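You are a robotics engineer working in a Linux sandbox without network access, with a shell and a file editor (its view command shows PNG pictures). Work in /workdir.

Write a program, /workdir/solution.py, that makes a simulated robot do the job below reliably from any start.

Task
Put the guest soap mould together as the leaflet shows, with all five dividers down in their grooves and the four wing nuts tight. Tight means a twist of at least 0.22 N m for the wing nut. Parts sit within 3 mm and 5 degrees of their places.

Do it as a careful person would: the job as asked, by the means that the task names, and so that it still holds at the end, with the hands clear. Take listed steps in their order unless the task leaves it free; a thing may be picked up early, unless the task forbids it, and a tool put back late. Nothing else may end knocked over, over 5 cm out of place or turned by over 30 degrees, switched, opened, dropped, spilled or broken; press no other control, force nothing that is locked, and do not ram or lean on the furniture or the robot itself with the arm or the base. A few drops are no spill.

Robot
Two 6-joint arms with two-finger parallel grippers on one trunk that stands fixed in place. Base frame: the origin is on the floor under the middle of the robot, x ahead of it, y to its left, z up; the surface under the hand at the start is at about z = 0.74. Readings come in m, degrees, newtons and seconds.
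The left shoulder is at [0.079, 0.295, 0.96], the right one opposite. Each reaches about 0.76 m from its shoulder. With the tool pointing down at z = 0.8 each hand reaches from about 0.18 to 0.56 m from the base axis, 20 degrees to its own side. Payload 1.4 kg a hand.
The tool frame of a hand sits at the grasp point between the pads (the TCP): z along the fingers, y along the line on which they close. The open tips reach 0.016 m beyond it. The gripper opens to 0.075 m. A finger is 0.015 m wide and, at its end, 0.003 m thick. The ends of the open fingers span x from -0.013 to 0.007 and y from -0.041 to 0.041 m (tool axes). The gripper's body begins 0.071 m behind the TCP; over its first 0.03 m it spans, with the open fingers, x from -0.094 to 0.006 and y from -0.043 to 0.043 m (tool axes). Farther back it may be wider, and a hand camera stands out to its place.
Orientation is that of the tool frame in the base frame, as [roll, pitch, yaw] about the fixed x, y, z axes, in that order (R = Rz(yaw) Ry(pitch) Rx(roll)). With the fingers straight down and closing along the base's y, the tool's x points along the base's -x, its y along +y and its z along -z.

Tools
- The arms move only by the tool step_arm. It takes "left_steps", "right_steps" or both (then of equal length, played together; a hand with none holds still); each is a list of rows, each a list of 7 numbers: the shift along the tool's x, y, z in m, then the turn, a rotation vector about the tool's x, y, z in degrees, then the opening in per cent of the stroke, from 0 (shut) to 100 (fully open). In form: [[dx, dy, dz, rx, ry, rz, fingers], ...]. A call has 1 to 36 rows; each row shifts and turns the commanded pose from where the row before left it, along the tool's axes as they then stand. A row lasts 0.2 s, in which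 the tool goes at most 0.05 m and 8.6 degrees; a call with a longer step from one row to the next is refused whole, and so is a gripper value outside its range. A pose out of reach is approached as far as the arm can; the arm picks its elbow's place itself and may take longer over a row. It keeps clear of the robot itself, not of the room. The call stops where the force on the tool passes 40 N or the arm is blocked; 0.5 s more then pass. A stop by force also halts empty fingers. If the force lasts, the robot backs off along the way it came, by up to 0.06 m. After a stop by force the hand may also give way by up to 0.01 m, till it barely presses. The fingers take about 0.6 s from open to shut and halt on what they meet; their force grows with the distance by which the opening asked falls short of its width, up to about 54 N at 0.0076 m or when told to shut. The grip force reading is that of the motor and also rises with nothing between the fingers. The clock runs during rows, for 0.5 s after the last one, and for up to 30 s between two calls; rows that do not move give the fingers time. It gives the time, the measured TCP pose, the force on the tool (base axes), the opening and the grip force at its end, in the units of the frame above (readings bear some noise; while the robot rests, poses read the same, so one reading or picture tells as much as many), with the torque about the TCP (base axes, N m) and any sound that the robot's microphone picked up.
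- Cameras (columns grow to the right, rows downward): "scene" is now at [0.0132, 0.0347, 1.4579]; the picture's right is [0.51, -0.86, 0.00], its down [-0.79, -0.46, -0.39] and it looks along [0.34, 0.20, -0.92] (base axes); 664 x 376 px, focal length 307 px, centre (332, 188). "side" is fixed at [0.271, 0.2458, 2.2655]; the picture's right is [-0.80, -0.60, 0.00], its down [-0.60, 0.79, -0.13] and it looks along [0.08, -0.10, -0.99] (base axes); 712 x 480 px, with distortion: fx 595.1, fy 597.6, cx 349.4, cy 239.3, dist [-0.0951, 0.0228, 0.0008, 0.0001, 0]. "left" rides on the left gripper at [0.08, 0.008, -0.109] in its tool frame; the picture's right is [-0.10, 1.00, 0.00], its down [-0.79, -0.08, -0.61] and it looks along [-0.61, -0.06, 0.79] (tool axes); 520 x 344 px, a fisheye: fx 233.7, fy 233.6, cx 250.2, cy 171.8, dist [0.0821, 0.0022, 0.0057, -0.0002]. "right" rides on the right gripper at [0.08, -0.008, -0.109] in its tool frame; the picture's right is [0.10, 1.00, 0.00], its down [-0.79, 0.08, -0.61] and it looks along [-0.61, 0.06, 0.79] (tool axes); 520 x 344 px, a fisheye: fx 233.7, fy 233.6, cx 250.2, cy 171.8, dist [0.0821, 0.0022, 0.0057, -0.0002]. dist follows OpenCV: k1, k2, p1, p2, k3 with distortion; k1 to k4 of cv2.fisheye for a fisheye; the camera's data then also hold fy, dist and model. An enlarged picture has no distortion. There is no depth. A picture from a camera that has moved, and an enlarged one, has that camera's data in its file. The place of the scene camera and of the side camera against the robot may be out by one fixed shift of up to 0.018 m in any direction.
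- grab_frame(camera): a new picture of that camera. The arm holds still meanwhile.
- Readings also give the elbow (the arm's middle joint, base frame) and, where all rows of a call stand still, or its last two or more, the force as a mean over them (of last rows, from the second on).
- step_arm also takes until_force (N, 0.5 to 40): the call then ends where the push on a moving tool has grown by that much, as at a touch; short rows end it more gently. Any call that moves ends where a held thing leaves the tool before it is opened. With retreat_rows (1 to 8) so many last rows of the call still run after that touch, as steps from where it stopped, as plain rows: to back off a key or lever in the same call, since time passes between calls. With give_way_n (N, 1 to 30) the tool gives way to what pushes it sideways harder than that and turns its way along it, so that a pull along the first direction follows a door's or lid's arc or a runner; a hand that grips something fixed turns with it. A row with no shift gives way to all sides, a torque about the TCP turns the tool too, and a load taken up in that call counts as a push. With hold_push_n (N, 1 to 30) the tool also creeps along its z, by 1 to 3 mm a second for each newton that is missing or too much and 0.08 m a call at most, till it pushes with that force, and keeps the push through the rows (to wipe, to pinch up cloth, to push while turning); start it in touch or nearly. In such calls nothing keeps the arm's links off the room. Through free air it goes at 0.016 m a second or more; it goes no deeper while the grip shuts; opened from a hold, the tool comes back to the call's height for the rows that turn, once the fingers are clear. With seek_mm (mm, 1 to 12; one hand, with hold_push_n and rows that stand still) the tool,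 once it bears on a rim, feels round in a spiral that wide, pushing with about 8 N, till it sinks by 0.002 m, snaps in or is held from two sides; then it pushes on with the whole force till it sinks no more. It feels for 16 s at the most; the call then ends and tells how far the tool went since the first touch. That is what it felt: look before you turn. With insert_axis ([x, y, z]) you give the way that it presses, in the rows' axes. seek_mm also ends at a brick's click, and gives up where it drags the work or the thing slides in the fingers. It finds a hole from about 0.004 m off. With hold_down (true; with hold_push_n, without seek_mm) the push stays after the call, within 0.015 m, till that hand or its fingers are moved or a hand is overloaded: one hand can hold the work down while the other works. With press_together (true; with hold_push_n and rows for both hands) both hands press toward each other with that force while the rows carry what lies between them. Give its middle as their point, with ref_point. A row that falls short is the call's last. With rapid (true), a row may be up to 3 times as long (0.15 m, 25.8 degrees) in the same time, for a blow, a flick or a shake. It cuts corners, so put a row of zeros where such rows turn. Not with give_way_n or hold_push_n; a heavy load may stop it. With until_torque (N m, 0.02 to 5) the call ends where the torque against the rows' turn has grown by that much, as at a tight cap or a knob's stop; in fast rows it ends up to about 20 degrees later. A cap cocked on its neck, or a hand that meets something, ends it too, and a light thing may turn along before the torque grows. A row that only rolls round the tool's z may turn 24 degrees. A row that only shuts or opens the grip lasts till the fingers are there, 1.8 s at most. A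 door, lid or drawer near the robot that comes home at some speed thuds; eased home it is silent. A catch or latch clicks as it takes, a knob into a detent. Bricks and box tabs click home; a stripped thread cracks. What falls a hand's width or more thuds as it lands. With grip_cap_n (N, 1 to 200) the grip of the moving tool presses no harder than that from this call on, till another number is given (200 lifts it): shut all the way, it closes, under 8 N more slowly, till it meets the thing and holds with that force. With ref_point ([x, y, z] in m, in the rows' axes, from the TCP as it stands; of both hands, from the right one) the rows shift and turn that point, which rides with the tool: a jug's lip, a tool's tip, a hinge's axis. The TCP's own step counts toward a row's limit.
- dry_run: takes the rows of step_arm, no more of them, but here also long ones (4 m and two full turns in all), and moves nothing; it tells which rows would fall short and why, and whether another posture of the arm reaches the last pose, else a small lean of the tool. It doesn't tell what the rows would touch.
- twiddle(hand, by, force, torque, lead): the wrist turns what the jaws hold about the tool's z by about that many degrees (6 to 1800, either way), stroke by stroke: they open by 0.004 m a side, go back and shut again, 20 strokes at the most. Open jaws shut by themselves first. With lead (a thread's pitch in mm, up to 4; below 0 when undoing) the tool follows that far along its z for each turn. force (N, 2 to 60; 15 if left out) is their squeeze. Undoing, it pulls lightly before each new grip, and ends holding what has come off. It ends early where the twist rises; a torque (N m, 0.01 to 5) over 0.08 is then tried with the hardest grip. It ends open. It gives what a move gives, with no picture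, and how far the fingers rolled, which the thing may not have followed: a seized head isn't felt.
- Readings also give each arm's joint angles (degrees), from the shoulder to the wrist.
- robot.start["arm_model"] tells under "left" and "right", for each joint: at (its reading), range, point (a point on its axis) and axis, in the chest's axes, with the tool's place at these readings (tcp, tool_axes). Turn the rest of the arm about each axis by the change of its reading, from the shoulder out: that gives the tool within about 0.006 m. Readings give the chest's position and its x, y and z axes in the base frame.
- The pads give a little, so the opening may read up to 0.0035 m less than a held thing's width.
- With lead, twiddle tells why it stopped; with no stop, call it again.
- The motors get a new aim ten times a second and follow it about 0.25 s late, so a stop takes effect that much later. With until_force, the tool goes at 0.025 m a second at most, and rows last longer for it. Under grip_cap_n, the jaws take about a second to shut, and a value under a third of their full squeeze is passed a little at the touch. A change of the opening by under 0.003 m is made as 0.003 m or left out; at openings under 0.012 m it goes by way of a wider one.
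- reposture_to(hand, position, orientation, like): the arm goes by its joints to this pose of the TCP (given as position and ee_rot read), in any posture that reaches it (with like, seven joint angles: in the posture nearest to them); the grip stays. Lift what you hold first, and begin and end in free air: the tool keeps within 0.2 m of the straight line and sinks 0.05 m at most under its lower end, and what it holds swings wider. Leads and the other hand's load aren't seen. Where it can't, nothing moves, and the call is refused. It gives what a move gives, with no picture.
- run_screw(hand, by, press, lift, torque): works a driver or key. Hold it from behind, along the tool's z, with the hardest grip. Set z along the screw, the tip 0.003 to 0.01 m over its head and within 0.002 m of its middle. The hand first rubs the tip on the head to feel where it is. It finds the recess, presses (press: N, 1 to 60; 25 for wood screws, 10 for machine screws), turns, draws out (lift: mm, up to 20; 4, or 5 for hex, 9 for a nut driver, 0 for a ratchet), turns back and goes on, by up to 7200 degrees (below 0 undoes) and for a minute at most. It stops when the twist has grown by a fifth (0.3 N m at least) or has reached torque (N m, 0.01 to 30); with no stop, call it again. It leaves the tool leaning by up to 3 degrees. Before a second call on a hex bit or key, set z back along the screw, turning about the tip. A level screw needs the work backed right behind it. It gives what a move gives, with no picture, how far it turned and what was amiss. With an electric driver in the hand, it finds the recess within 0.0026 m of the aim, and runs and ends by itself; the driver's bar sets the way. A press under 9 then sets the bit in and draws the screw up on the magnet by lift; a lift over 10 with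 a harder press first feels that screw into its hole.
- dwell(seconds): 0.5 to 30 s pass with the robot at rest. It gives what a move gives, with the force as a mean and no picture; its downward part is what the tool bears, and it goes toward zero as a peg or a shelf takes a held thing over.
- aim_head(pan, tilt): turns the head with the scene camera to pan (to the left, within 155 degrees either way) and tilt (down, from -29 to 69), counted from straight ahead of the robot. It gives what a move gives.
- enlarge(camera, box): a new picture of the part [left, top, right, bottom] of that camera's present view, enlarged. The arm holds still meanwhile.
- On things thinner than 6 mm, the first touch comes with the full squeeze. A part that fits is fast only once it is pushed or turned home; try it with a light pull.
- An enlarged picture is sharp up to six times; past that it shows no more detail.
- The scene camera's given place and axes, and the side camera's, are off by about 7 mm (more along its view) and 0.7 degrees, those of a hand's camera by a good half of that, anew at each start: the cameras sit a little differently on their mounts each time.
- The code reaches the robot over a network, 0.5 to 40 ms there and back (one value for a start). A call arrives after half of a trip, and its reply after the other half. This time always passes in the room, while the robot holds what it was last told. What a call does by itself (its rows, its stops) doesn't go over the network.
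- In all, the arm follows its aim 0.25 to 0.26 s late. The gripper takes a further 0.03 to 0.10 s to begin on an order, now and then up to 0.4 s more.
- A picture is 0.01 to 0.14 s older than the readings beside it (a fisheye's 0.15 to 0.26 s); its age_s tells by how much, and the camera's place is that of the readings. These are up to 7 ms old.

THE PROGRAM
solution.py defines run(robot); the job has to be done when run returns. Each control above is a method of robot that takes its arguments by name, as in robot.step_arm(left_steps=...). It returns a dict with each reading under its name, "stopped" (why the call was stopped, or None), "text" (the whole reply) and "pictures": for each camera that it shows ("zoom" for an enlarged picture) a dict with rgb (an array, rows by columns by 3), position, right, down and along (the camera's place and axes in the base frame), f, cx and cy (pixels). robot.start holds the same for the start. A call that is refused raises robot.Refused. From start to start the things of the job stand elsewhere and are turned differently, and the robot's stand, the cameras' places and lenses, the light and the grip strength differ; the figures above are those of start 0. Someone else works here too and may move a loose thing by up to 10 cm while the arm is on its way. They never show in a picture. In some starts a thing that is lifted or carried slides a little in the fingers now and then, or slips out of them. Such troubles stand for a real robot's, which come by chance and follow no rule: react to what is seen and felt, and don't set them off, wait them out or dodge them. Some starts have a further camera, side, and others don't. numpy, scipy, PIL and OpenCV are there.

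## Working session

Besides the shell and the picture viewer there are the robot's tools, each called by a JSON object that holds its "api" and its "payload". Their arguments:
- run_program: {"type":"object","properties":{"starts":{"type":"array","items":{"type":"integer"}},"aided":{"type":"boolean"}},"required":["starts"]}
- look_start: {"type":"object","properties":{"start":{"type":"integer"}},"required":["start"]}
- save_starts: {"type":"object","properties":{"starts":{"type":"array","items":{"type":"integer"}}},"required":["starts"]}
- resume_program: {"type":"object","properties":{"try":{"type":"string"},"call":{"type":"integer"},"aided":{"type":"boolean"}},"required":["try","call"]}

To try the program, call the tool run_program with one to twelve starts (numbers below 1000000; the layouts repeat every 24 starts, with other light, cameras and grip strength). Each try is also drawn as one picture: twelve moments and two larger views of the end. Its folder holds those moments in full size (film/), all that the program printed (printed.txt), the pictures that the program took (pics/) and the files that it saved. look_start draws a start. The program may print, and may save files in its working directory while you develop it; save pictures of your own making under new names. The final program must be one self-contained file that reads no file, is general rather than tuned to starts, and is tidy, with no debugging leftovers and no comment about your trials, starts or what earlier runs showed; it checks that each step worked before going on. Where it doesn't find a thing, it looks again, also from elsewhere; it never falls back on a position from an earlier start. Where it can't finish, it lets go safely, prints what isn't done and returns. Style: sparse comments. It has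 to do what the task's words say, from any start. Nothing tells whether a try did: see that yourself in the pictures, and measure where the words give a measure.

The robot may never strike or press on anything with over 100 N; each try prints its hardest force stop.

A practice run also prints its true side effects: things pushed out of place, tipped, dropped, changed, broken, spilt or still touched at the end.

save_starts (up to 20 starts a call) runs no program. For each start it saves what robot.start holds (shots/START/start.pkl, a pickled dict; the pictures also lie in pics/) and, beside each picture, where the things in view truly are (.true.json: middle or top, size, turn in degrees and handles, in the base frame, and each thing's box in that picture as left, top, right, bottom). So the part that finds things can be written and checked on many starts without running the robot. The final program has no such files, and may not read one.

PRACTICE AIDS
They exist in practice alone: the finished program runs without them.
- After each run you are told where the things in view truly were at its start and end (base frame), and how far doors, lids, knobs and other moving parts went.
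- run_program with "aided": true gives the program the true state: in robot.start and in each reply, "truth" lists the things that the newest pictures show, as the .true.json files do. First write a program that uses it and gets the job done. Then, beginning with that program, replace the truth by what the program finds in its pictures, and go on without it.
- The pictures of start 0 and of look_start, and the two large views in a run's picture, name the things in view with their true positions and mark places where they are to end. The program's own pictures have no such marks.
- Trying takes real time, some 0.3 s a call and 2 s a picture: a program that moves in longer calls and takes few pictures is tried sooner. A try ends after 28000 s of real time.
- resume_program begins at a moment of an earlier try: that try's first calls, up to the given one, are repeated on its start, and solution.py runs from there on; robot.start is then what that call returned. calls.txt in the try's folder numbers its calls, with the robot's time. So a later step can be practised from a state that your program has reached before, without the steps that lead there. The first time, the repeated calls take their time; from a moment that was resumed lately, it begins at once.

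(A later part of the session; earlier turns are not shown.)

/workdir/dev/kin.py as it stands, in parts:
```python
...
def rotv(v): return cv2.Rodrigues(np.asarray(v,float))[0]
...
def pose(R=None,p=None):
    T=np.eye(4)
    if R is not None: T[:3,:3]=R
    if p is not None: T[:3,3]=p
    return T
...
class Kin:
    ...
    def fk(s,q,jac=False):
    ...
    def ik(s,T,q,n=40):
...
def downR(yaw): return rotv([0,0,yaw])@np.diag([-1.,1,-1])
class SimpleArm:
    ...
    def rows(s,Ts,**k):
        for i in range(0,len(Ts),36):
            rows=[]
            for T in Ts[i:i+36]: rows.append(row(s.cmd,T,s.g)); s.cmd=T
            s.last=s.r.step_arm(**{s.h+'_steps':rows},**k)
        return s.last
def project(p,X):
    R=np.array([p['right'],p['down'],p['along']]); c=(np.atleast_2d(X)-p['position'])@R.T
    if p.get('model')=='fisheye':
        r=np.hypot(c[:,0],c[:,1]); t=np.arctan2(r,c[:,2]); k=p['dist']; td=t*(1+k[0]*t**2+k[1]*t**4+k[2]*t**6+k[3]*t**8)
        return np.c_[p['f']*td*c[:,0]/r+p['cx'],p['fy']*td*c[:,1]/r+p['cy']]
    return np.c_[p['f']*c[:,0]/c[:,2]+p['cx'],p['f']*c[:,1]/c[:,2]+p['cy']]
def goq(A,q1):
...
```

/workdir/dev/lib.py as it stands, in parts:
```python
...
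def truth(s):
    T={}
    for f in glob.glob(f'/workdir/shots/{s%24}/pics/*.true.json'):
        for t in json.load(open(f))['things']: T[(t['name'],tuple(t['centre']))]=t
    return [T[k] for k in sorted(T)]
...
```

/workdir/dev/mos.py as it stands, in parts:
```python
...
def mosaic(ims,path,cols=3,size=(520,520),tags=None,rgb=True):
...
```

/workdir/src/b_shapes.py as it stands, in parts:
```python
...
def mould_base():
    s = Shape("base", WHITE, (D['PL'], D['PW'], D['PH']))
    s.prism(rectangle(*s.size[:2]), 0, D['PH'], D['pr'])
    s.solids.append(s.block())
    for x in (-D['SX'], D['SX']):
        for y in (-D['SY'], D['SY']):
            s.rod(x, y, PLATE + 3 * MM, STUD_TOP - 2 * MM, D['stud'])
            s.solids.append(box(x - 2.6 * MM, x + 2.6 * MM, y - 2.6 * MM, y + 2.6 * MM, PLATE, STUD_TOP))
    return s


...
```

```bash
cd /workdir; cat solution.py; cat dev/dims.py; cat dev/t2.py; cat dev/mos.py; python3 -c "
import json,glob
for f in glob.glob('shots/0/pics/*scene*.true.json'):
    d=json.load(open(f))
    for t in d['things']: print(t)
    print([k for k in d])
"; ls shots/0/pics start0/pics
```

```text
import sys,pickle,os
sys.path.insert(0,'/workdir/dev')
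from kin import *
def run(robot):
    L=SimpleArm(robot,'left'); R=SimpleArm(robot,'right'); out={'start':{k:v for k,v in robot.start.items() if k!='pictures'}}
    n=int(os.getcwd().split('start')[-1])
    for A in (L,R): goq(A,np.radians([-75,0,97,83,90,0]))
    robot.aim_head(pan=15,tilt=58)
    out['full']=robot.grab_frame(camera='scene')['pictures']['scene']
    out['tiles']=[robot.enlarge(camera='scene',box=[i*221,j*125,i*221+222,j*125+126])['pictures']['zoom'] for j in range(3) for i in range(3)]
    out['hand']=[]
    if n in (0,2,4,16):
        rng=np.random.default_rng(n)
        for A in (L,R):
            k=0
            while k<24:
                P=[rng.uniform(0.3,0.55),rng.uniform(-0.05,0.35) if A.h=='left' else rng.uniform(-0.25,0.15),rng.uniform(0.87,0.95)]
                T=pose(downR(rng.uniform(-2.2,2.2))@rotv([0,rng.choice([0,0,rng.uniform(-0.5,0.5)]),0]),P)
                q=A.K.ik(T,np.radians([0,30,70,80,90,0]))
                if np.abs(A.K.fk(q)-T).max()>1e-4 or (q<A.K.lim[:,0]+0.03).any() or (q>A.K.lim[:,1]-0.03).any() or q[2]<0.5: continue
                r=goq(A,q); k+=1
                r.pop('pictures'); out['hand'].append((A.h,A.cmd,r,robot.grab_frame(camera=A.h)['pictures'][A.h]))
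            goq(A,np.radians([0,0,97,83,90,0])); goq(A,np.radians([-75,0,97,83,90,0]))
    os.makedirs('/workdir/data',exist_ok=True)
    pickle.dump(out,open(f'/workdir/data/survey{n}.pkl','wb'))
exec(open('/workdir/dev/lib.py').read())
if os.path.exists('/workdir/data/D.json'): D.update(json.load(open('/workdir/data/D.json')))
S=make_shapes(); probs=[]
for s in (0,2,4,5,8):
    d=pickle.load(open(f'/workdir/data/survey{s}.pkl','rb'))
    parts=add_rack(true_parts(truth(s),S),S)
    full=Picture(d['full']); tiles=[Picture(t,full.hue) for t in d['tiles']]
    cam=Node(full.given.copy()); swing_onto(View(cam,[full]),parts,cam,3*DEG); v=View(cam,tiles)
    Fit([v],parts,{cam:sigmas(20,20,20,2,2,2)},reaches=(8,4,2)); views=[v]
    if s==5:
        for g in group_shots(pickle.load(open('/workdir/runs/008_start5/out.pkl','rb'))):
            p0=Picture(g[0]); c=Node(p0.given.copy()); hv=View(c,[p0]); swing_onto(hv,parts,c)
            Fit([hv],parts,{c:sigmas(20,20,20,5,5,5)},reaches=(10,6,4,2,1,0.5)); hv.pictures+=[Picture(x,p0.hue) for x in g[1:]]; views.append(hv)
    for h,cmd,r,shot in d['hand'][::5]:
        p0=Picture(shot); c=Node(p0.given.copy()); hv=View(c,[p0]); swing_onto(hv,parts,c)
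        f=Fit([hv],parts,{c:sigmas(20,20,20,5,5,5)},reaches=(10,6,4,2,1,0.5))
        if sum(f.support(p)[1] for p in parts)>400: views.append(hv)
    probs.append((views,parts))
keys=[k for k in D if k not in ('LL','sink')]
for it in range(int(sys.argv[1])):
    S=make_shapes(); byname={v.name:k for k,v in S.items()}; alt={}
    for k in keys:
        D[k]+=2e-6; alt[k]=make_shapes(); D[k]-=2e-6
    A=np.diag([1/(0.003**2)]*len(keys)); b=np.zeros(len(keys))
    for views,parts in probs:
        for p in parts: p.shape=S[byname[p.shape.name]]
        loose={v.camera:sigmas(20,20,20,3,3,3) for v in views}
        loose.update({p:sigmas(3,3,0.01,1 if 'divider' in p.shape.name else 0.01,0.01,2) for p in parts})
        f=Fit(views,parts,loose,reaches=(3,1.5,1) if it<2 else (1,0.6))
        B=np.zeros((len(f.cov),len(keys))); gp=np.zeros(len(f.cov)); cache={}
        for m in f.matches:
            p=m['part']; key=(id(p),id(m['view']))
            if key not in cache:
                sh=p.shape; base=edge_points=None; dX=[]
                def pts(shape):
                    rows=shape.rows; eye=apply(inv(p.world),m['view'].camera.world[:3,3])
                    P,al,a,bb=rows[:,:3],rows[:,3:6],rows[:,6:9],rows[:,9:12]; r,kind=rows[:,12:13],rows[:,13]
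                    sight=unit(eye-P); out=unit(np.cross(al,sight)); rod=kind==ROD
                    out*=np.where(rod,a[:,0],np.sign(np.sum(out*(a+bb),1)))[:,None]
                    rim=np.minimum(np.sum(a*sight,1),np.sum(bb*sight,1))<0.02; bi=unit(a+bb)
                    ax=P-r*bi/np.maximum(np.sum(bi*a,1,keepdims=True),0.5)
                    return np.where(rod[:,None],P+r*out,ax+r*np.where(rim[:,None],out,bi))
                base=pts(sh)
                for k in keys:
                    s2=alt[k][byname[sh.name]]
                    dX.append(np.clip((pts(s2)-base)/2e-6,-2,2) if s2.rows.shape==sh.rows.shape and not np.array_equal(s2.rows,sh.rows) else np.zeros_like(base))
                cache[key]=np.array(dX)
            Jd=np.einsum('knj,nj->nk',cache[key][:,m['row']],m['slope']@p.world[:3,:3]); w=m['weight']
            if m['picture'].focal[0]<400: w=w*0.3
            A+=Jd.T@(Jd*w[:,None]); b+=Jd.T@(w*m['error']); B+=m['J'].T@(Jd*w[:,None]); gp+=m['J'].T@(w*m['error'])
        A-=B.T@f.cov@B
    d=-np.linalg.solve(A,b); sd=np.sqrt(np.diag(np.linalg.inv(A)))
    for k,v in zip(keys,d): D[k]+=float(np.clip(v,-0.002,0.002))
    for k in ('r','pr','br','dr'): D[k]=max(D[k],1e-5)
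print(' '.join('%s %.2f(%.2f,%+.2f)'%(k,D[k]*1e3,s*1e3,v*1e3) for k,s,v in zip(keys,sd,d)))
json.dump(D,open('/workdir/data/D.json','w'))
views,parts=probs[3]
for p in parts: p.shape=make_shapes()[byname[p.shape.name]]
loose={v.camera:sigmas(20,20,20,3,3,3) for v in views}; loose.update({p:sigmas(3,3,0.01,1 if 'divider' in p.shape.name else 0.01,0.01,2) for p in parts})
f=Fit(views,parts,loose,reaches=(1,0.6))
mosaic([draw(f,p) for p in (views[1].pictures[1],views[1].pictures[3],views[4].pictures[1],views[4].pictures[2],views[5].pictures[1],views[6].pictures[1])],'/workdir/pics/a.png',cols=3,size=(560,560))
exec(open('/workdir/dev/lib.py').read())
S=make_shapes()
ims=[]; res={}
for s in (0,2,4):
    d=pickle.load(open(f'/workdir/data/survey{s}.pkl','rb'))
    parts=true_parts(truth(s),S)
    full=Picture(d['full']); tiles=[Picture(t,full.hue) for t in d['tiles']]
    cam=Node(full.given.copy()); v=View(cam,[full])
    t=time.time(); swing_onto(v,parts,cam,3*DEG); v=View(cam,tiles)
    Fit([v],parts,{cam:sigmas(20,20,20,2,2,2)},reaches=(8,4,2))
    # groove side
    for p in parts:
        if 'wall' in p.shape.name and s==0:
            sc=[]
            for k in (0,1):
                f=Fit([v],[p],{p:sigmas(2,2,0.01,0.01,0.01,2)},parts,reaches=(2,1)); sc.append(f.support(p,False)[0]); p.T=p.T@turn(z=np.pi)
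            print(np.array(sc))
    T0=[p.T.copy() for p in parts]
    f=Fit([v],parts,{cam:sigmas(20,20,20,2,2,2),**{p:sigmas(1,1,0.01,0.01,0.01,1) for p in parts}},reaches=(3,2,1,0.5))
    print(s,'t',time.time()-t,untwist(inv(full.given)@cam.T)/sigmas(1,1,1,1,1,1),np.array([f.support(p)[0] for p in parts]))
    if s==0: ims+=[draw(f,tiles[4]),draw(f,tiles[5])]
    out=[]
    for i,(h,cmd,r,shot) in enumerate(d['hand']):
        pic=Picture(shot); c=Node(pic.given.copy()); hv=View(c,[pic]); t=time.time()
        swing_onto(hv,parts,c); t1=time.time()
        g=Fit([hv],parts,{c:sigmas(20,20,20,5,5,5)},reaches=(10,6,4,2,1,0.5))
        n=sum(g.support(p)[1] for p in parts); tot=sum(m['rim'].sum() for m in g.matches)
        if s==0 and i%4==0: print(h,'%.2f %.2f'%(t1-t,time.time()-t1),n,tot,untwist(inv(pic.given)@c.T)/sigmas(1,1,1,1,1,1),g.doubt(c)/sigmas(1,1,1,1,1,1))
        out.append((h,cmd,r,pic.given,c.T,n))
        if s==0 and i in (4,28): ims.append(draw(g,pic))
    res[s]=(d['start'],out,[(p.shape.name,p.T) for p in parts],cam.T)
pickle.dump(res,open('/workdir/data/handfits.pkl','wb'))
mosaic(ims,'/workdir/pics/a.png',cols=2,size=(900,560))
import cv2,numpy as np
def mosaic(ims,path,cols=3,size=(520,520),tags=None,rgb=True):
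    out=[]
    for i,im in enumerate(ims):
        if rgb: im=im[:,:,::-1]
        s=min(size[0]/im.shape[1],size[1]/im.shape[0]); im=cv2.resize(np.ascontiguousarray(im),None,fx=s,fy=s,interpolation=cv2.INTER_AREA if s<1 else cv2.INTER_CUBIC)
        c=np.zeros((size[1],size[0],3),np.uint8); c[:im.shape[0],:im.shape[1]]=im[:size[1],:size[0]]
        cv2.putText(c,str(tags[i] if tags else i),(3,14),0,0.45,(0,255,255),1); out.append(c)
    while len(out)%cols: out.append(np.zeros_like(out[0]))
    cv2.imwrite(path,np.vstack([np.hstack(out[i:i+cols]) for i in range(0,len(out),cols)]))
{'name': 'mould base', 'centre': [0.442, 0.121, 0.783], 'size': [0.248, 0.176, 0.087], 'yaw': -95.0, 'tilt': 0, 'foot_top_z': [0.74, 0.827], 'box': [335, 103, 452, 196]}
{'name': 'long mould wall', 'centre': [0.577, 0.408, 0.761], 'size': [0.244, 0.018, 0.042], 'yaw': 26.0, 'tilt': 0, 'foot_top_z': [0.74, 0.782], 'box': [319, 31, 331, 105]}
{'name': 'short mould wall', 'centre': [0.306, 0.439, 0.761], 'size': [0.135, 0.012, 0.042], 'yaw': -172.0, 'tilt': 0, 'foot_top_z': [0.74, 0.782], 'box': [248, 106, 278, 155]}
{'name': 'clamp bar', 'centre': [0.252, 0.156, 0.747], 'size': [0.172, 0.03, 0.015], 'yaw': -87.0, 'tilt': 0, 'foot_top_z': [0.74, 0.755], 'box': [312, 178, 380, 219]}
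{'name': 'long mould wall', 'centre': [0.32, 0.311, 0.761], 'size': [0.244, 0.018, 0.042], 'yaw': 173.0, 'tilt': 0, 'foot_top_z': [0.74, 0.782], 'box': [272, 110, 337, 186]}
{'name': 'short mould wall', 'centre': [0.288, 0.5, 0.761], 'size': [0.135, 0.012, 0.042], 'yaw': 3.0, 'tilt': 0, 'foot_top_z': [0.74, 0.782], 'box': [236, 102, 258, 139]}
{'name': 'clamp bar', 'centre': [0.307, 0.13, 0.747], 'size': [0.172, 0.03, 0.015], 'yaw': -89.0, 'tilt': 0, 'foot_top_z': [0.74, 0.755], 'box': [333, 165, 399, 206]}
{'name': 'long divider', 'centre': [0.501, -0.039, 0.771], 'size': [0.177, 0.003, 0.05], 'yaw': -1.0, 'tilt': 0, 'foot_top_z': [0.746, 0.796], 'box': [443, 121, 477, 182]}
{'name': 'long divider', 'centre': [0.5, -0.074, 0.771], 'size': [0.177, 0.003, 0.05], 'yaw': -1.0, 'tilt': 0, 'foot_top_z': [0.746, 0.796], 'box': [456, 127, 490, 189]}
{'name': 'short divider', 'centre': [0.5, -0.109, 0.771], 'size': [0.133, 0.003, 0.05], 'yaw': -1.0, 'tilt': 0, 'foot_top_z': [0.746, 0.796], 'box': [473, 139, 501, 189]}
{'name': 'short divider', 'centre': [0.499, -0.144, 0.771], 'size': [0.133, 0.003, 0.05], 'yaw': -1.0, 'tilt': 0, 'foot_top_z': [0.746, 0.796], 'box': [486, 145, 514, 195]}
{'name': 'short divider', 'centre': [0.499, -0.179, 0.771], 'size': [0.133, 0.003, 0.05], 'yaw': -1.0, 'tilt': 0, 'foot_top_z': [0.746, 0.796], 'box': [499, 152, 528, 202]}
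{'name': 'wing nut', 'centre': [0.361, -0.067, 0.749], 'size': [0.034, 0.015, 0.018], 'yaw': 155.0, 'tilt': 0, 'foot_top_z': [0.74, 0.758], 'box': [441, 199, 453, 208]}
{'name': 'wing nut', 'centre': [0.355, -0.139, 0.749], 'size': [0.034, 0.015, 0.018], 'yaw': -99.0, 'tilt': 0, 'foot_top_z': [0.74, 0.758], 'box': [467, 215, 481, 225]}
{'name': 'wing nut', 'centre': [0.581, 0.019, 0.749], 'size': [0.034, 0.015, 0.018], 'yaw': -132.0, 'tilt': 0, 'foot_top_z': [0.74, 0.758], 'box': [444, 117, 452, 128]}
{'name': 'wing nut', 'centre': [0.294, -0.086, 0.749], 'size': [0.034, 0.015, 0.018], 'yaw': -4.0, 'tilt': 0, 'foot_top_z': [0.74, 0.758], 'box': [439, 224, 448, 237]}
['time_s', 'things']
shots/0/pics:
000_left.json
000_left.png
000_left.true.json
000_right.json
000_right.png
000_right.true.json
000_scene.json
000_scene.png
000_scene.true.json
000_side.json
000_side.png
000_side.true.json

start0/pics:
000_left.json
000_left.png
000_right.json
000_right.png
000_scene.json
000_scene.png
000_side.json
000_side.png
```

View /workdir/start0/pics/000_scene.png

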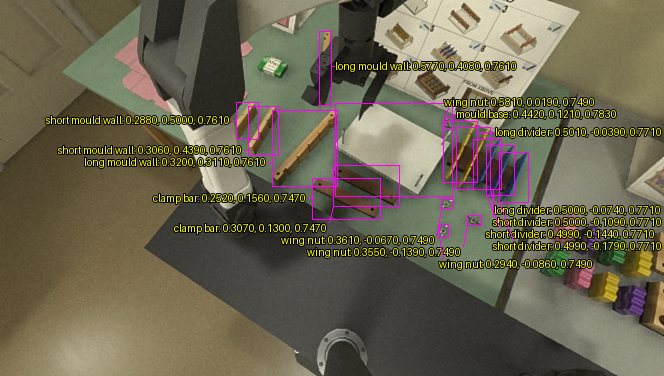

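```bash
cd /workdir; cat > dev/t3.py <<'E'
exec(open('/workdir/dev/lib.py').read())
o=pickle.load(open('/workdir/runs/008_start5/out.pkl','rb'))
print([(i,t,p['rgb'].shape) for i,(t,r,p) in enumerate(o)])
mosaic([p['rgb'] for t,r,p in o][:24],'/workdir/pics/a.png',cols=6,size=(330,300),tags=[f'{i} {t}' for i,(t,r,p) in enumerate(o)])
E
python3 dev/t3.py
```

```text
[(0, 'wall', (344, 520, 3)), (1, 'wall[175, 21, 275, 121]', (520, 520, 3)), (2, 'wall[251, 35, 351, 135]', (520, 520, 3)), (3, 'wall[175, 94, 275, 194]', (520, 520, 3)), (4, 'short', (344, 520, 3)), (5, 'short[191, 20, 291, 120]', (520, 520, 3)), (6, 'short[60, 21, 160, 121]', (520, 520, 3)), (7, 'nut', (344, 520, 3)), (8, 'nut[189, 19, 289, 119]', (520, 520, 3)), (9, 'stud', (344, 520, 3)), (10, 'stud[215, 106, 315, 206]', (520, 520, 3)), (11, 'stud[188, 15, 288, 115]', (520, 520, 3)), (12, 'div', (344, 520, 3)), (13, 'div[133, 0, 273, 140]', (520, 520, 3)), (14, 'div[228, 0, 368, 140]', (520, 520, 3)), (15, 'div2', (344, 520, 3)), (16, 'div2[197, 52, 337, 192]', (520, 520, 3)), (17, 'div2[131, 23, 271, 163]', (520, 520, 3))]
```

View /workdir/pics/a.png

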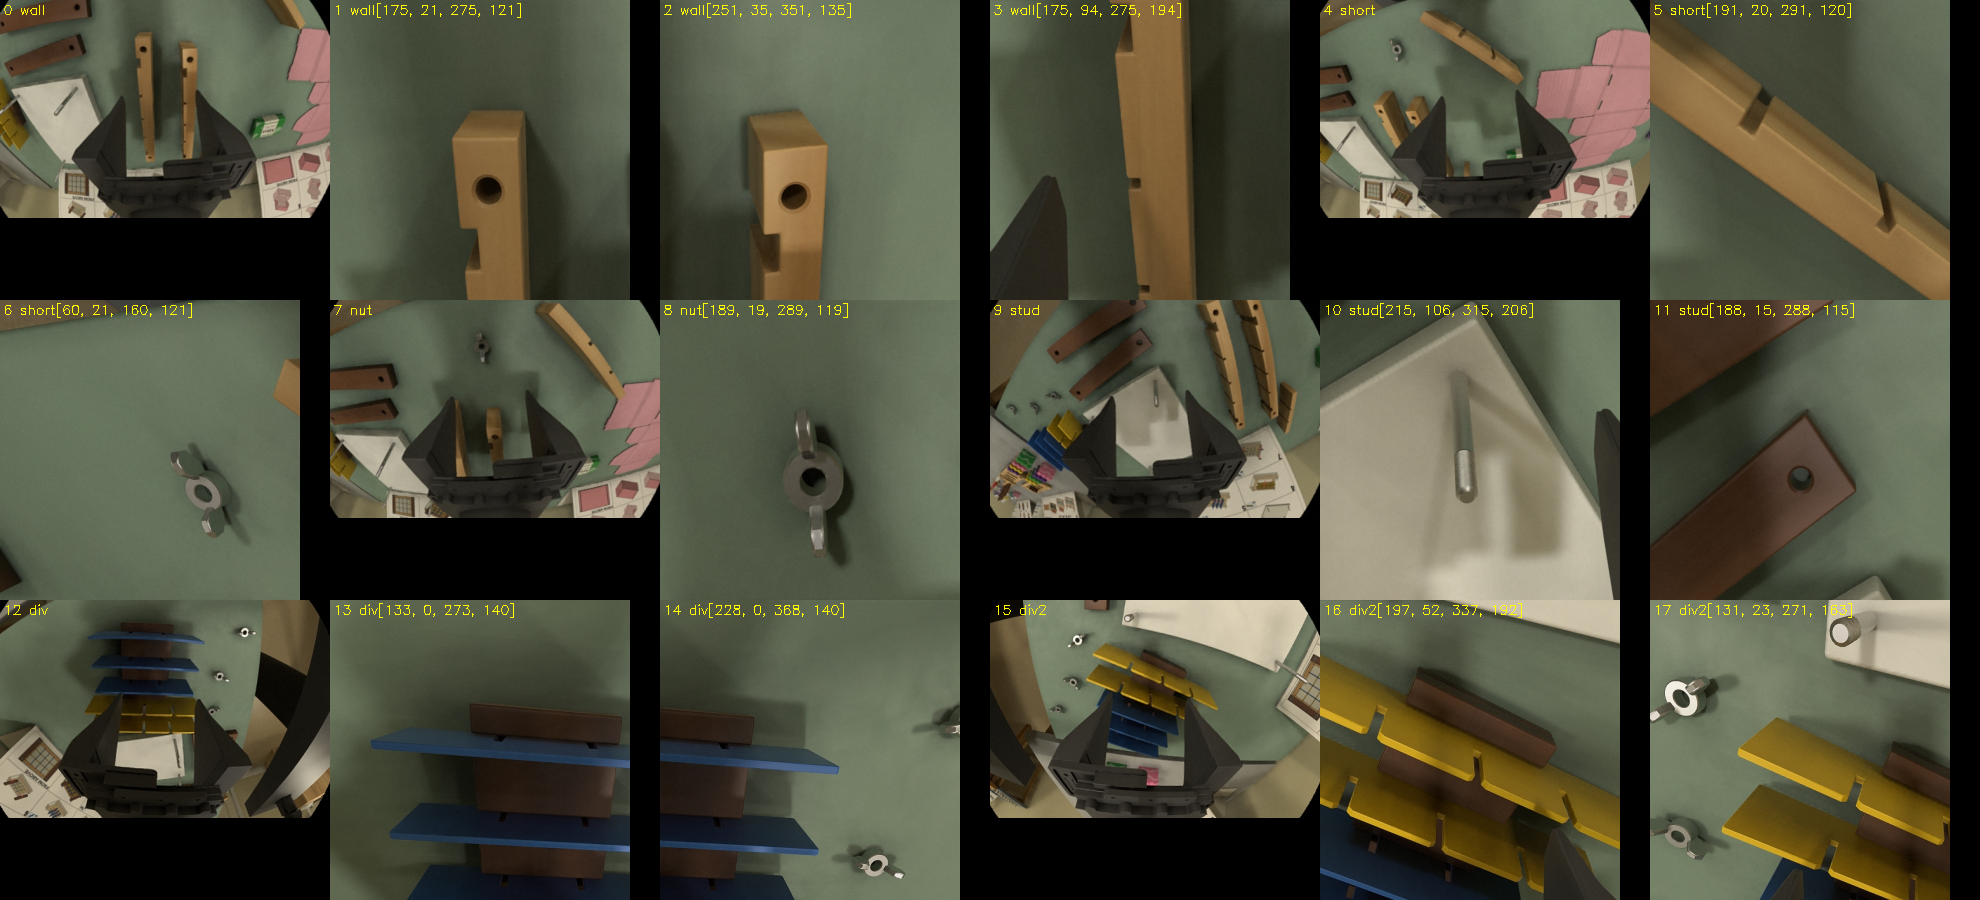

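```bash
cd /workdir; cat > dev/t4.py <<'E'
exec(open('/workdir/dev/lib.py').read())
o=pickle.load(open('/workdir/runs/008_start5/out.pkl','rb'))
o2=pickle.load(open('/workdir/runs/009_start0/out.pkl','rb'))
print(type(o2),len(o2)); print([ (x[0],x[2]['rgb'].shape) for x in o2])
ims=[o[i][2]['rgb'] for i in (10,11,17,8,6,14)]
ims=[np.clip(255*(i/255.)**0.7,0,255).astype(np.uint8) for i in ims]
mosaic(ims,'/workdir/pics/a.png',cols=3,size=(620,620))
E
python3 dev/t4.py
```

```text
<class 'list'> 5
[('above', (344, 520, 3)), ('low', (344, 520, 3)), ('grip', (344, 520, 3)), ('dragged', (344, 520, 3)), ('end', (344, 520, 3))]
```

View /workdir/pics/a.png

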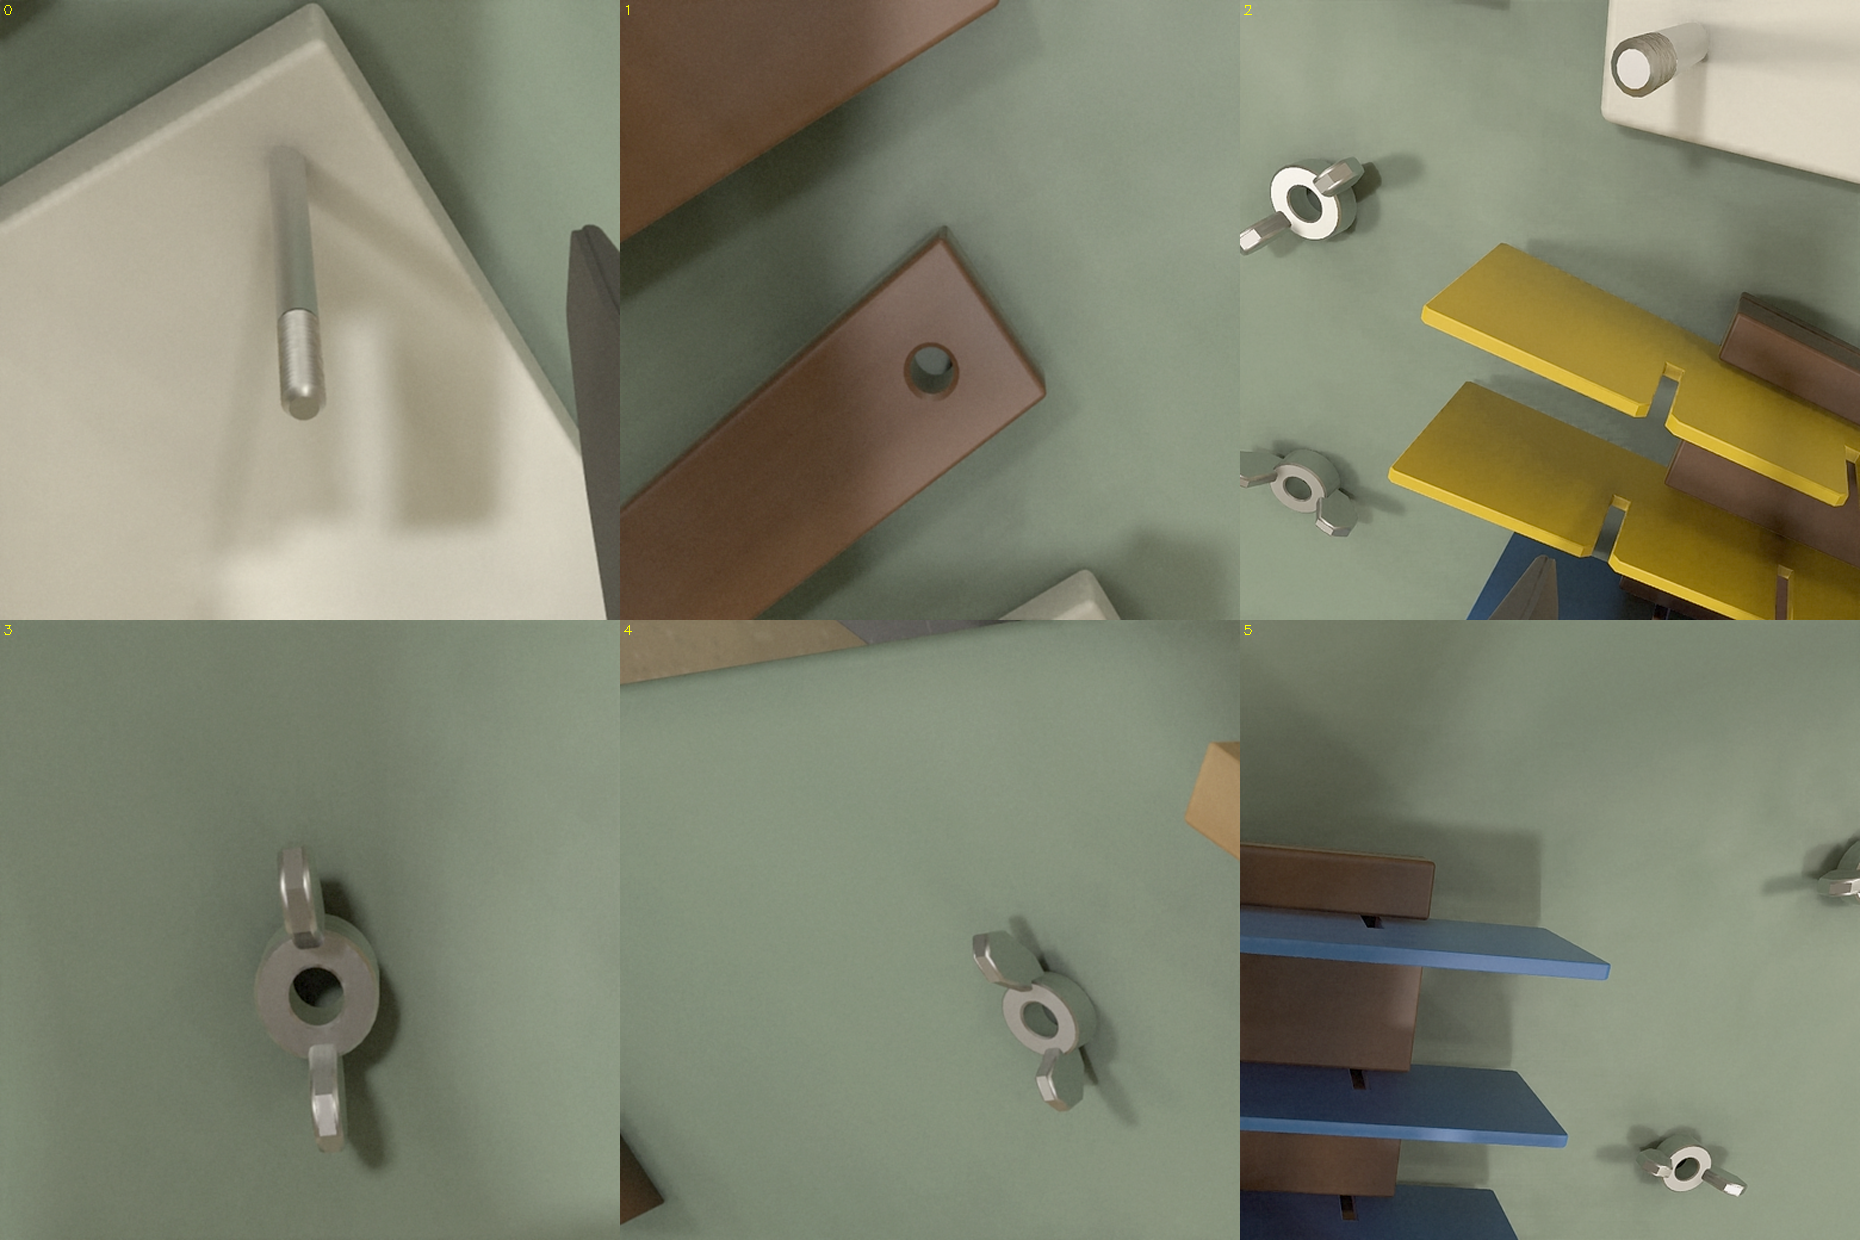

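```bash
cd /workdir; python3 - <<'E'
import json
D=json.load(open('data/D.json'))
D.update(SX=0.10835,SY=0.0722,PL=0.248,PW=0.176,PH=0.016,pr=0.0015,BL=0.172,BW=0.030,BH=0.015,br=0.001,RL=0.168,RW=0.07,RH=0.019,stud=0.003)
json.dump(D,open('data/D.json','w'))
E
sed -i 's/s.rod(x, y, PLATE + 3 \* MM/s.rod(x, y, D["PH"] + 3 * MM/' src/b_shapes.py
time python3 dev/dims.py 3
```

```text
hole 3.69(0.05,+0.01) wide 13.10(0.16,+0.02) wide_d 4.89(0.10,+0.01) slot 4.32(0.13,+0.03) slot_d 3.83(0.11,-0.00) r 0.44(0.14,-0.04) LW 18.06(0.07,-0.01) SL 135.05(0.14,-0.01) SW 11.88(0.09,-0.03) BL 172.63(0.18,+0.16) BW 30.30(0.15,+0.05) BH 15.15(0.13,+0.03) bhole 3.98(0.05,+0.00) DL 177.11(0.18,-0.05) DS 132.80(0.14,-0.01) DT 3.22(0.07,-0.00) DH 50.55(0.10,+0.01) cut 4.44(0.24,-0.02) cutz 24.43(0.32,+0.03) ch 1.77(0.20,+0.03) PL 248.46(0.18,+0.09) PW 176.12(0.29,+0.02) PH 19.18(0.83,+0.67) WH 42.01(0.08,+0.00) SX 108.42(0.08,+0.03) SY 72.27(0.09,+0.04) CX 43.31(0.09,+0.00) CY 21.58(0.09,+0.00) EX 91.13(0.08,+0.01) HX 108.24(0.08,-0.00) HY -0.08(0.07,-0.00) BX 72.18(0.08,+0.01) DCX 43.29(0.14,+0.03) DCY 21.66(0.23,-0.01) RL 168.84(0.24,+0.12) RW 70.36(0.26,+0.08) RH 18.84(0.55,-0.10) pr 3.92(0.92,+0.38) stud 2.95(0.05,-0.01) br 1.47(0.28,+0.07) dr 0.32(0.16,-0.01)
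real	1m35.042s
user	1m35.876s
sys	0m22.541s
```

View /workdir/pics/a.png

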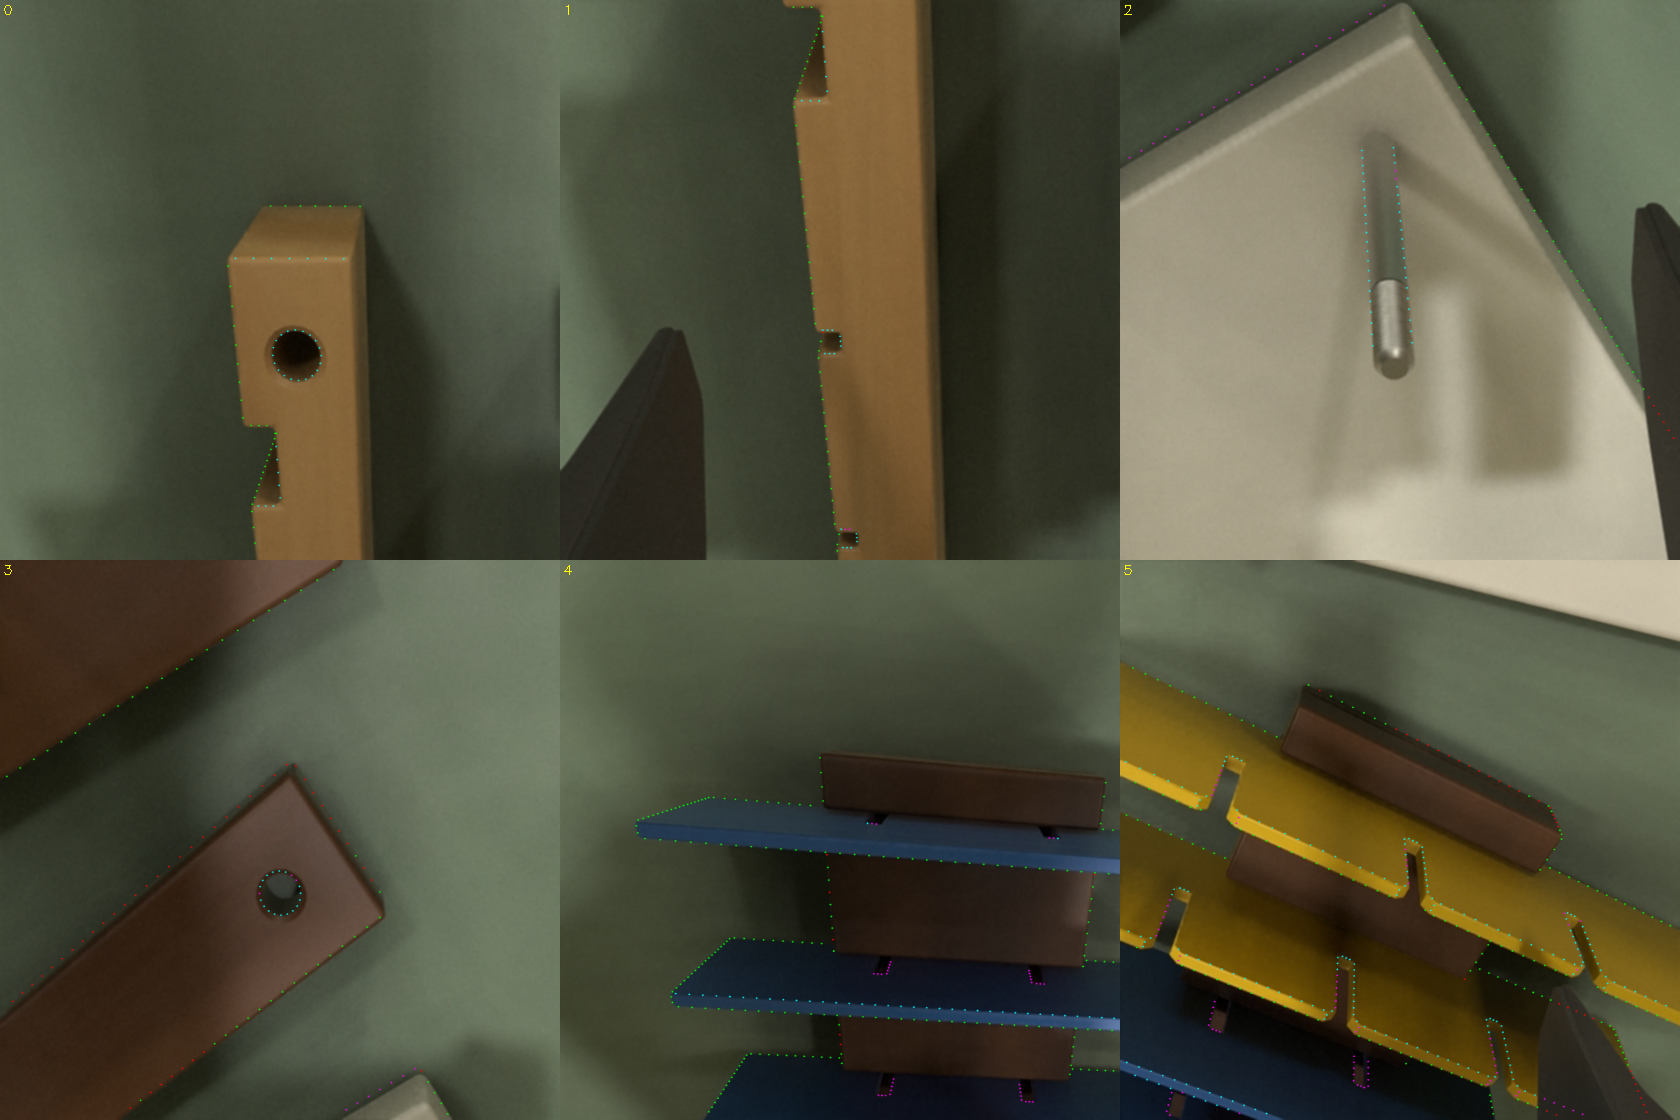

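```bash
cd /workdir; python3 - <<'E'
exec(open('/workdir/dev/lib.py').read())
for t in truth(0): print(t['name'],t['centre'],t['yaw'])
E
cat > solution.py <<'E'
import sys,pickle,os
sys.path.insert(0,'/workdir/dev')
from kin import *
def run(robot):
    L=SimpleArm(robot,'left'); R=SimpleArm(robot,'right'); out=[]
    def to(A,T):
        q=A.K.ik(T,np.radians([0,30,70,80,90,0])); print(A.h,np.degrees(q).round(),np.abs(A.K.fk(q)-T).max().round(4))
        goq(A,q); return A.rows([A.cmd]*2)
    def look(A,tag,pts,half=50):
        r=robot.grab_frame(camera=A.h); p=r.pop('pictures')[A.h]; out.append((tag,r,p))
        for X in pts:
            u,v=project(p,np.array(X))[0]; u=np.clip(u,half,520-half); v=np.clip(v,half,344-half)
            out.append((tag,r,robot.enlarge(camera=A.h,box=[int(u-half),int(v-half),int(u+half),int(v+half)])['pictures']['zoom']))
    # right camera looks at the left hand
    to(R,pose(downR(np.pi/2)@rotv([0,-np.radians(45),0]),[0.33,-0.10,0.90]))
    for yaw,g in ((0,100),(90,100),(90,20),(-90,100)):
        L.g=g; to(L,pose(downR(np.radians(yaw)),[0.33,0.10,0.92]))
        look(R,f'hand{yaw},{g}',[[0.33,0.10,0.95]],75)
        look(L,f'own{g}',[])
    L.g=100; to(L,pose(downR(0),[0.33,0.3,0.95]))
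    to(R,pose(downR(np.pi/2)@rotv([0,-np.radians(25),0]),[0.29,-0.02,0.81]))
    look(R,'bar',[[0.31,0.045,0.745],[0.255,0.07,0.745],[0.35,0.01,0.75]])
    to(R,pose(downR(np.pi/2)@rotv([0,-np.radians(25),0]),[0.33,-0.15,0.81]))
    look(R,'nut',[[0.361,-0.067,0.745],[0.294,-0.086,0.745],[0.35,0.01,0.75]])
    to(R,pose(downR(0),[0.3,-0.3,0.9]))
    to(L,pose(downR(0),[0.22,0.15,0.9]))
    to(L,pose(downR(0)@rotv([0,-np.radians(20),0]),[0.20,0.15,0.80]))
    look(L,'bar2',[[0.25,0.156,0.745],[0.30,0.2,0.745]])
    for g in (60,30,10,0):
        L.g=g; L.rows([L.cmd]*5); look(L,f'own{g}',[L.cmd[:3,3]])
    pickle.dump(out,open('/workdir/data/geo.pkl','wb'))
E
```

```text
clamp bar [0.252, 0.156, 0.747] -87.0
clamp bar [0.307, 0.13, 0.747] -89.0
long divider [0.5, -0.074, 0.771] -1.0
long divider [0.501, -0.039, 0.771] -1.0
long mould wall [0.32, 0.311, 0.761] 173.0
long mould wall [0.577, 0.408, 0.761] 26.0
mould base [0.442, 0.121, 0.783] -95.0
short divider [0.499, -0.179, 0.771] -1.0
short divider [0.499, -0.144, 0.771] -1.0
short divider [0.5, -0.109, 0.771] -1.0
short mould wall [0.288, 0.5, 0.761] 3.0
short mould wall [0.306, 0.439, 0.761] -172.0
wing nut [0.294, -0.086, 0.749] -4.0
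wing nut [0.355, -0.139, 0.749] -99.0
wing nut [0.361, -0.067, 0.749] 155.0
wing nut [0.581, 0.019, 0.749] -132.0
```

{"api": "run_program", "payload": {"starts": [0]}}

```text
start 0: the program ran to its end; ended at 45 s after 57 calls; force stops 0; side effects: none; picture: runs/013_start0/film.png
truly, at the start (base frame, m): mould base middle [0.442, 0.121, 0.783], turned -95.0 degrees; long mould wall middle [0.577, 0.408, 0.761], turned 26.0 degrees; short mould wall middle [0.306, 0.439, 0.761], turned -172.0 degrees; clamp bar middle [0.252, 0.156, 0.747], turned -87.0 degrees; long mould wall middle [0.32, 0.311, 0.761], turned 173.0 degrees; short mould wall middle [0.288, 0.5, 0.761], turned 3.0 degrees; clamp bar middle [0.307, 0.13, 0.747], turned -89.0 degrees; long divider middle [0.501, -0.039, 0.771], turned -1.0 degrees; long divider middle [0.5, -0.074, 0.771], turned -1.0 degrees; short divider middle [0.5, -0.109, 0.771], turned -1.0 degrees; short divider middle [0.499, -0.144, 0.771], turned -1.0 degrees; short divider middle [0.499, -0.179, 0.771], turned -1.0 degrees; wing nut middle [0.361, -0.067, 0.749], turned 155.0 degrees; wing nut middle [0.355, -0.139, 0.749], turned -99.0 degrees; wing nut middle [0.581, 0.019, 0.749], turned -132.0 degrees; wing nut middle [0.294, -0.086, 0.749], turned -4.0 degrees
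truly, at the end (base frame, m): mould base middle [0.442, 0.121, 0.783], turned -95.0 degrees; long mould wall middle [0.577, 0.408, 0.761], turned 26.0 degrees; short mould wall middle [0.306, 0.439, 0.761], turned -172.0 degrees; clamp bar middle [0.252, 0.156, 0.747], turned -87.0 degrees; long mould wall middle [0.32, 0.311, 0.761], turned 173.0 degrees; short mould wall middle [0.288, 0.5, 0.761], turned 3.0 degrees; clamp bar middle [0.307, 0.13, 0.747], turned -89.0 degrees; long divider middle [0.501, -0.039, 0.771], turned -1.0 degrees; long divider middle [0.5, -0.074, 0.771], turned -1.0 degrees; short divider middle [0.5, -0.109, 0.771], turned -1.0 degrees; short divider middle [0.499, -0.144, 0.771], turned -1.0 degrees; short divider middle [0.499, -0.179, 0.771], turned -1.0 degrees; wing nut middle [0.361, -0.067, 0.749], turned 155.0 degrees; wing nut middle [0.355, -0.139, 0.749], turned -99.0 degrees; wing nut middle [0.581, 0.019, 0.749], turned -132.0 degrees; wing nut middle [0.294, -0.086, 0.749], turned -4.0 degrees
right [ 23.   4. 125.  30.  49. -59.] 0.0
left [33. 23. 90. 67. 90. 33.] 0.0
left [ 30.  10. 107.  63.  90. 120.] 0.0
left [ 30.  10. 107.  63.  90. 120.] 0.0
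left [ 42.  21.  93.  66.  90. -48.] 0.0
left [  0.  10. 101.  69.  90.   0.] 0.0
right [ 47.  22. 120.  19.  73. -40.] 0.0
right [ 24.  15. 129.  25.  67. -64.] 0.0
right [ -0.   6. 117.  57.  90.  -0.] 0.0
left [ 36.  -1. 124.  57.  90.  36.] 0.0
left [ 50.  -4. 153.  18. 105.  49.] 0.0
```

```bash
cd /workdir; cat > dev/t4.py <<'E'
exec(open('/workdir/dev/lib.py').read())
o=pickle.load(open('/workdir/data/geo.pkl','rb'))
print([(i,x[0]) for i,x in enumerate(o)])
ims=[np.clip(255*(x[2]['rgb']/255.)**0.65,0,255).astype(np.uint8) for x in o]
idx=[1,4,7,10,13,14,15,17,18,19,21,22]
mosaic([ims[i] for i in idx],'/workdir/pics/a.png',cols=4,size=(490,490),tags=idx)
E
python3 dev/t4.py
```

```text
[(0, 'hand0,100'), (1, 'hand0,100'), (2, 'own100'), (3, 'hand90,100'), (4, 'hand90,100'), (5, 'own100'), (6, 'hand90,20'), (7, 'hand90,20'), (8, 'own20'), (9, 'hand-90,100'), (10, 'hand-90,100'), (11, 'own100'), (12, 'bar'), (13, 'bar'), (14, 'bar'), (15, 'bar'), (16, 'nut'), (17, 'nut'), (18, 'nut'), (19, 'nut'), (20, 'bar2'), (21, 'bar2'), (22, 'bar2'), (23, 'own60'), (24, 'own60'), (25, 'own30'), (26, 'own30'), (27, 'own10'), (28, 'own10'), (29, 'own0'), (30, 'own0')]
```

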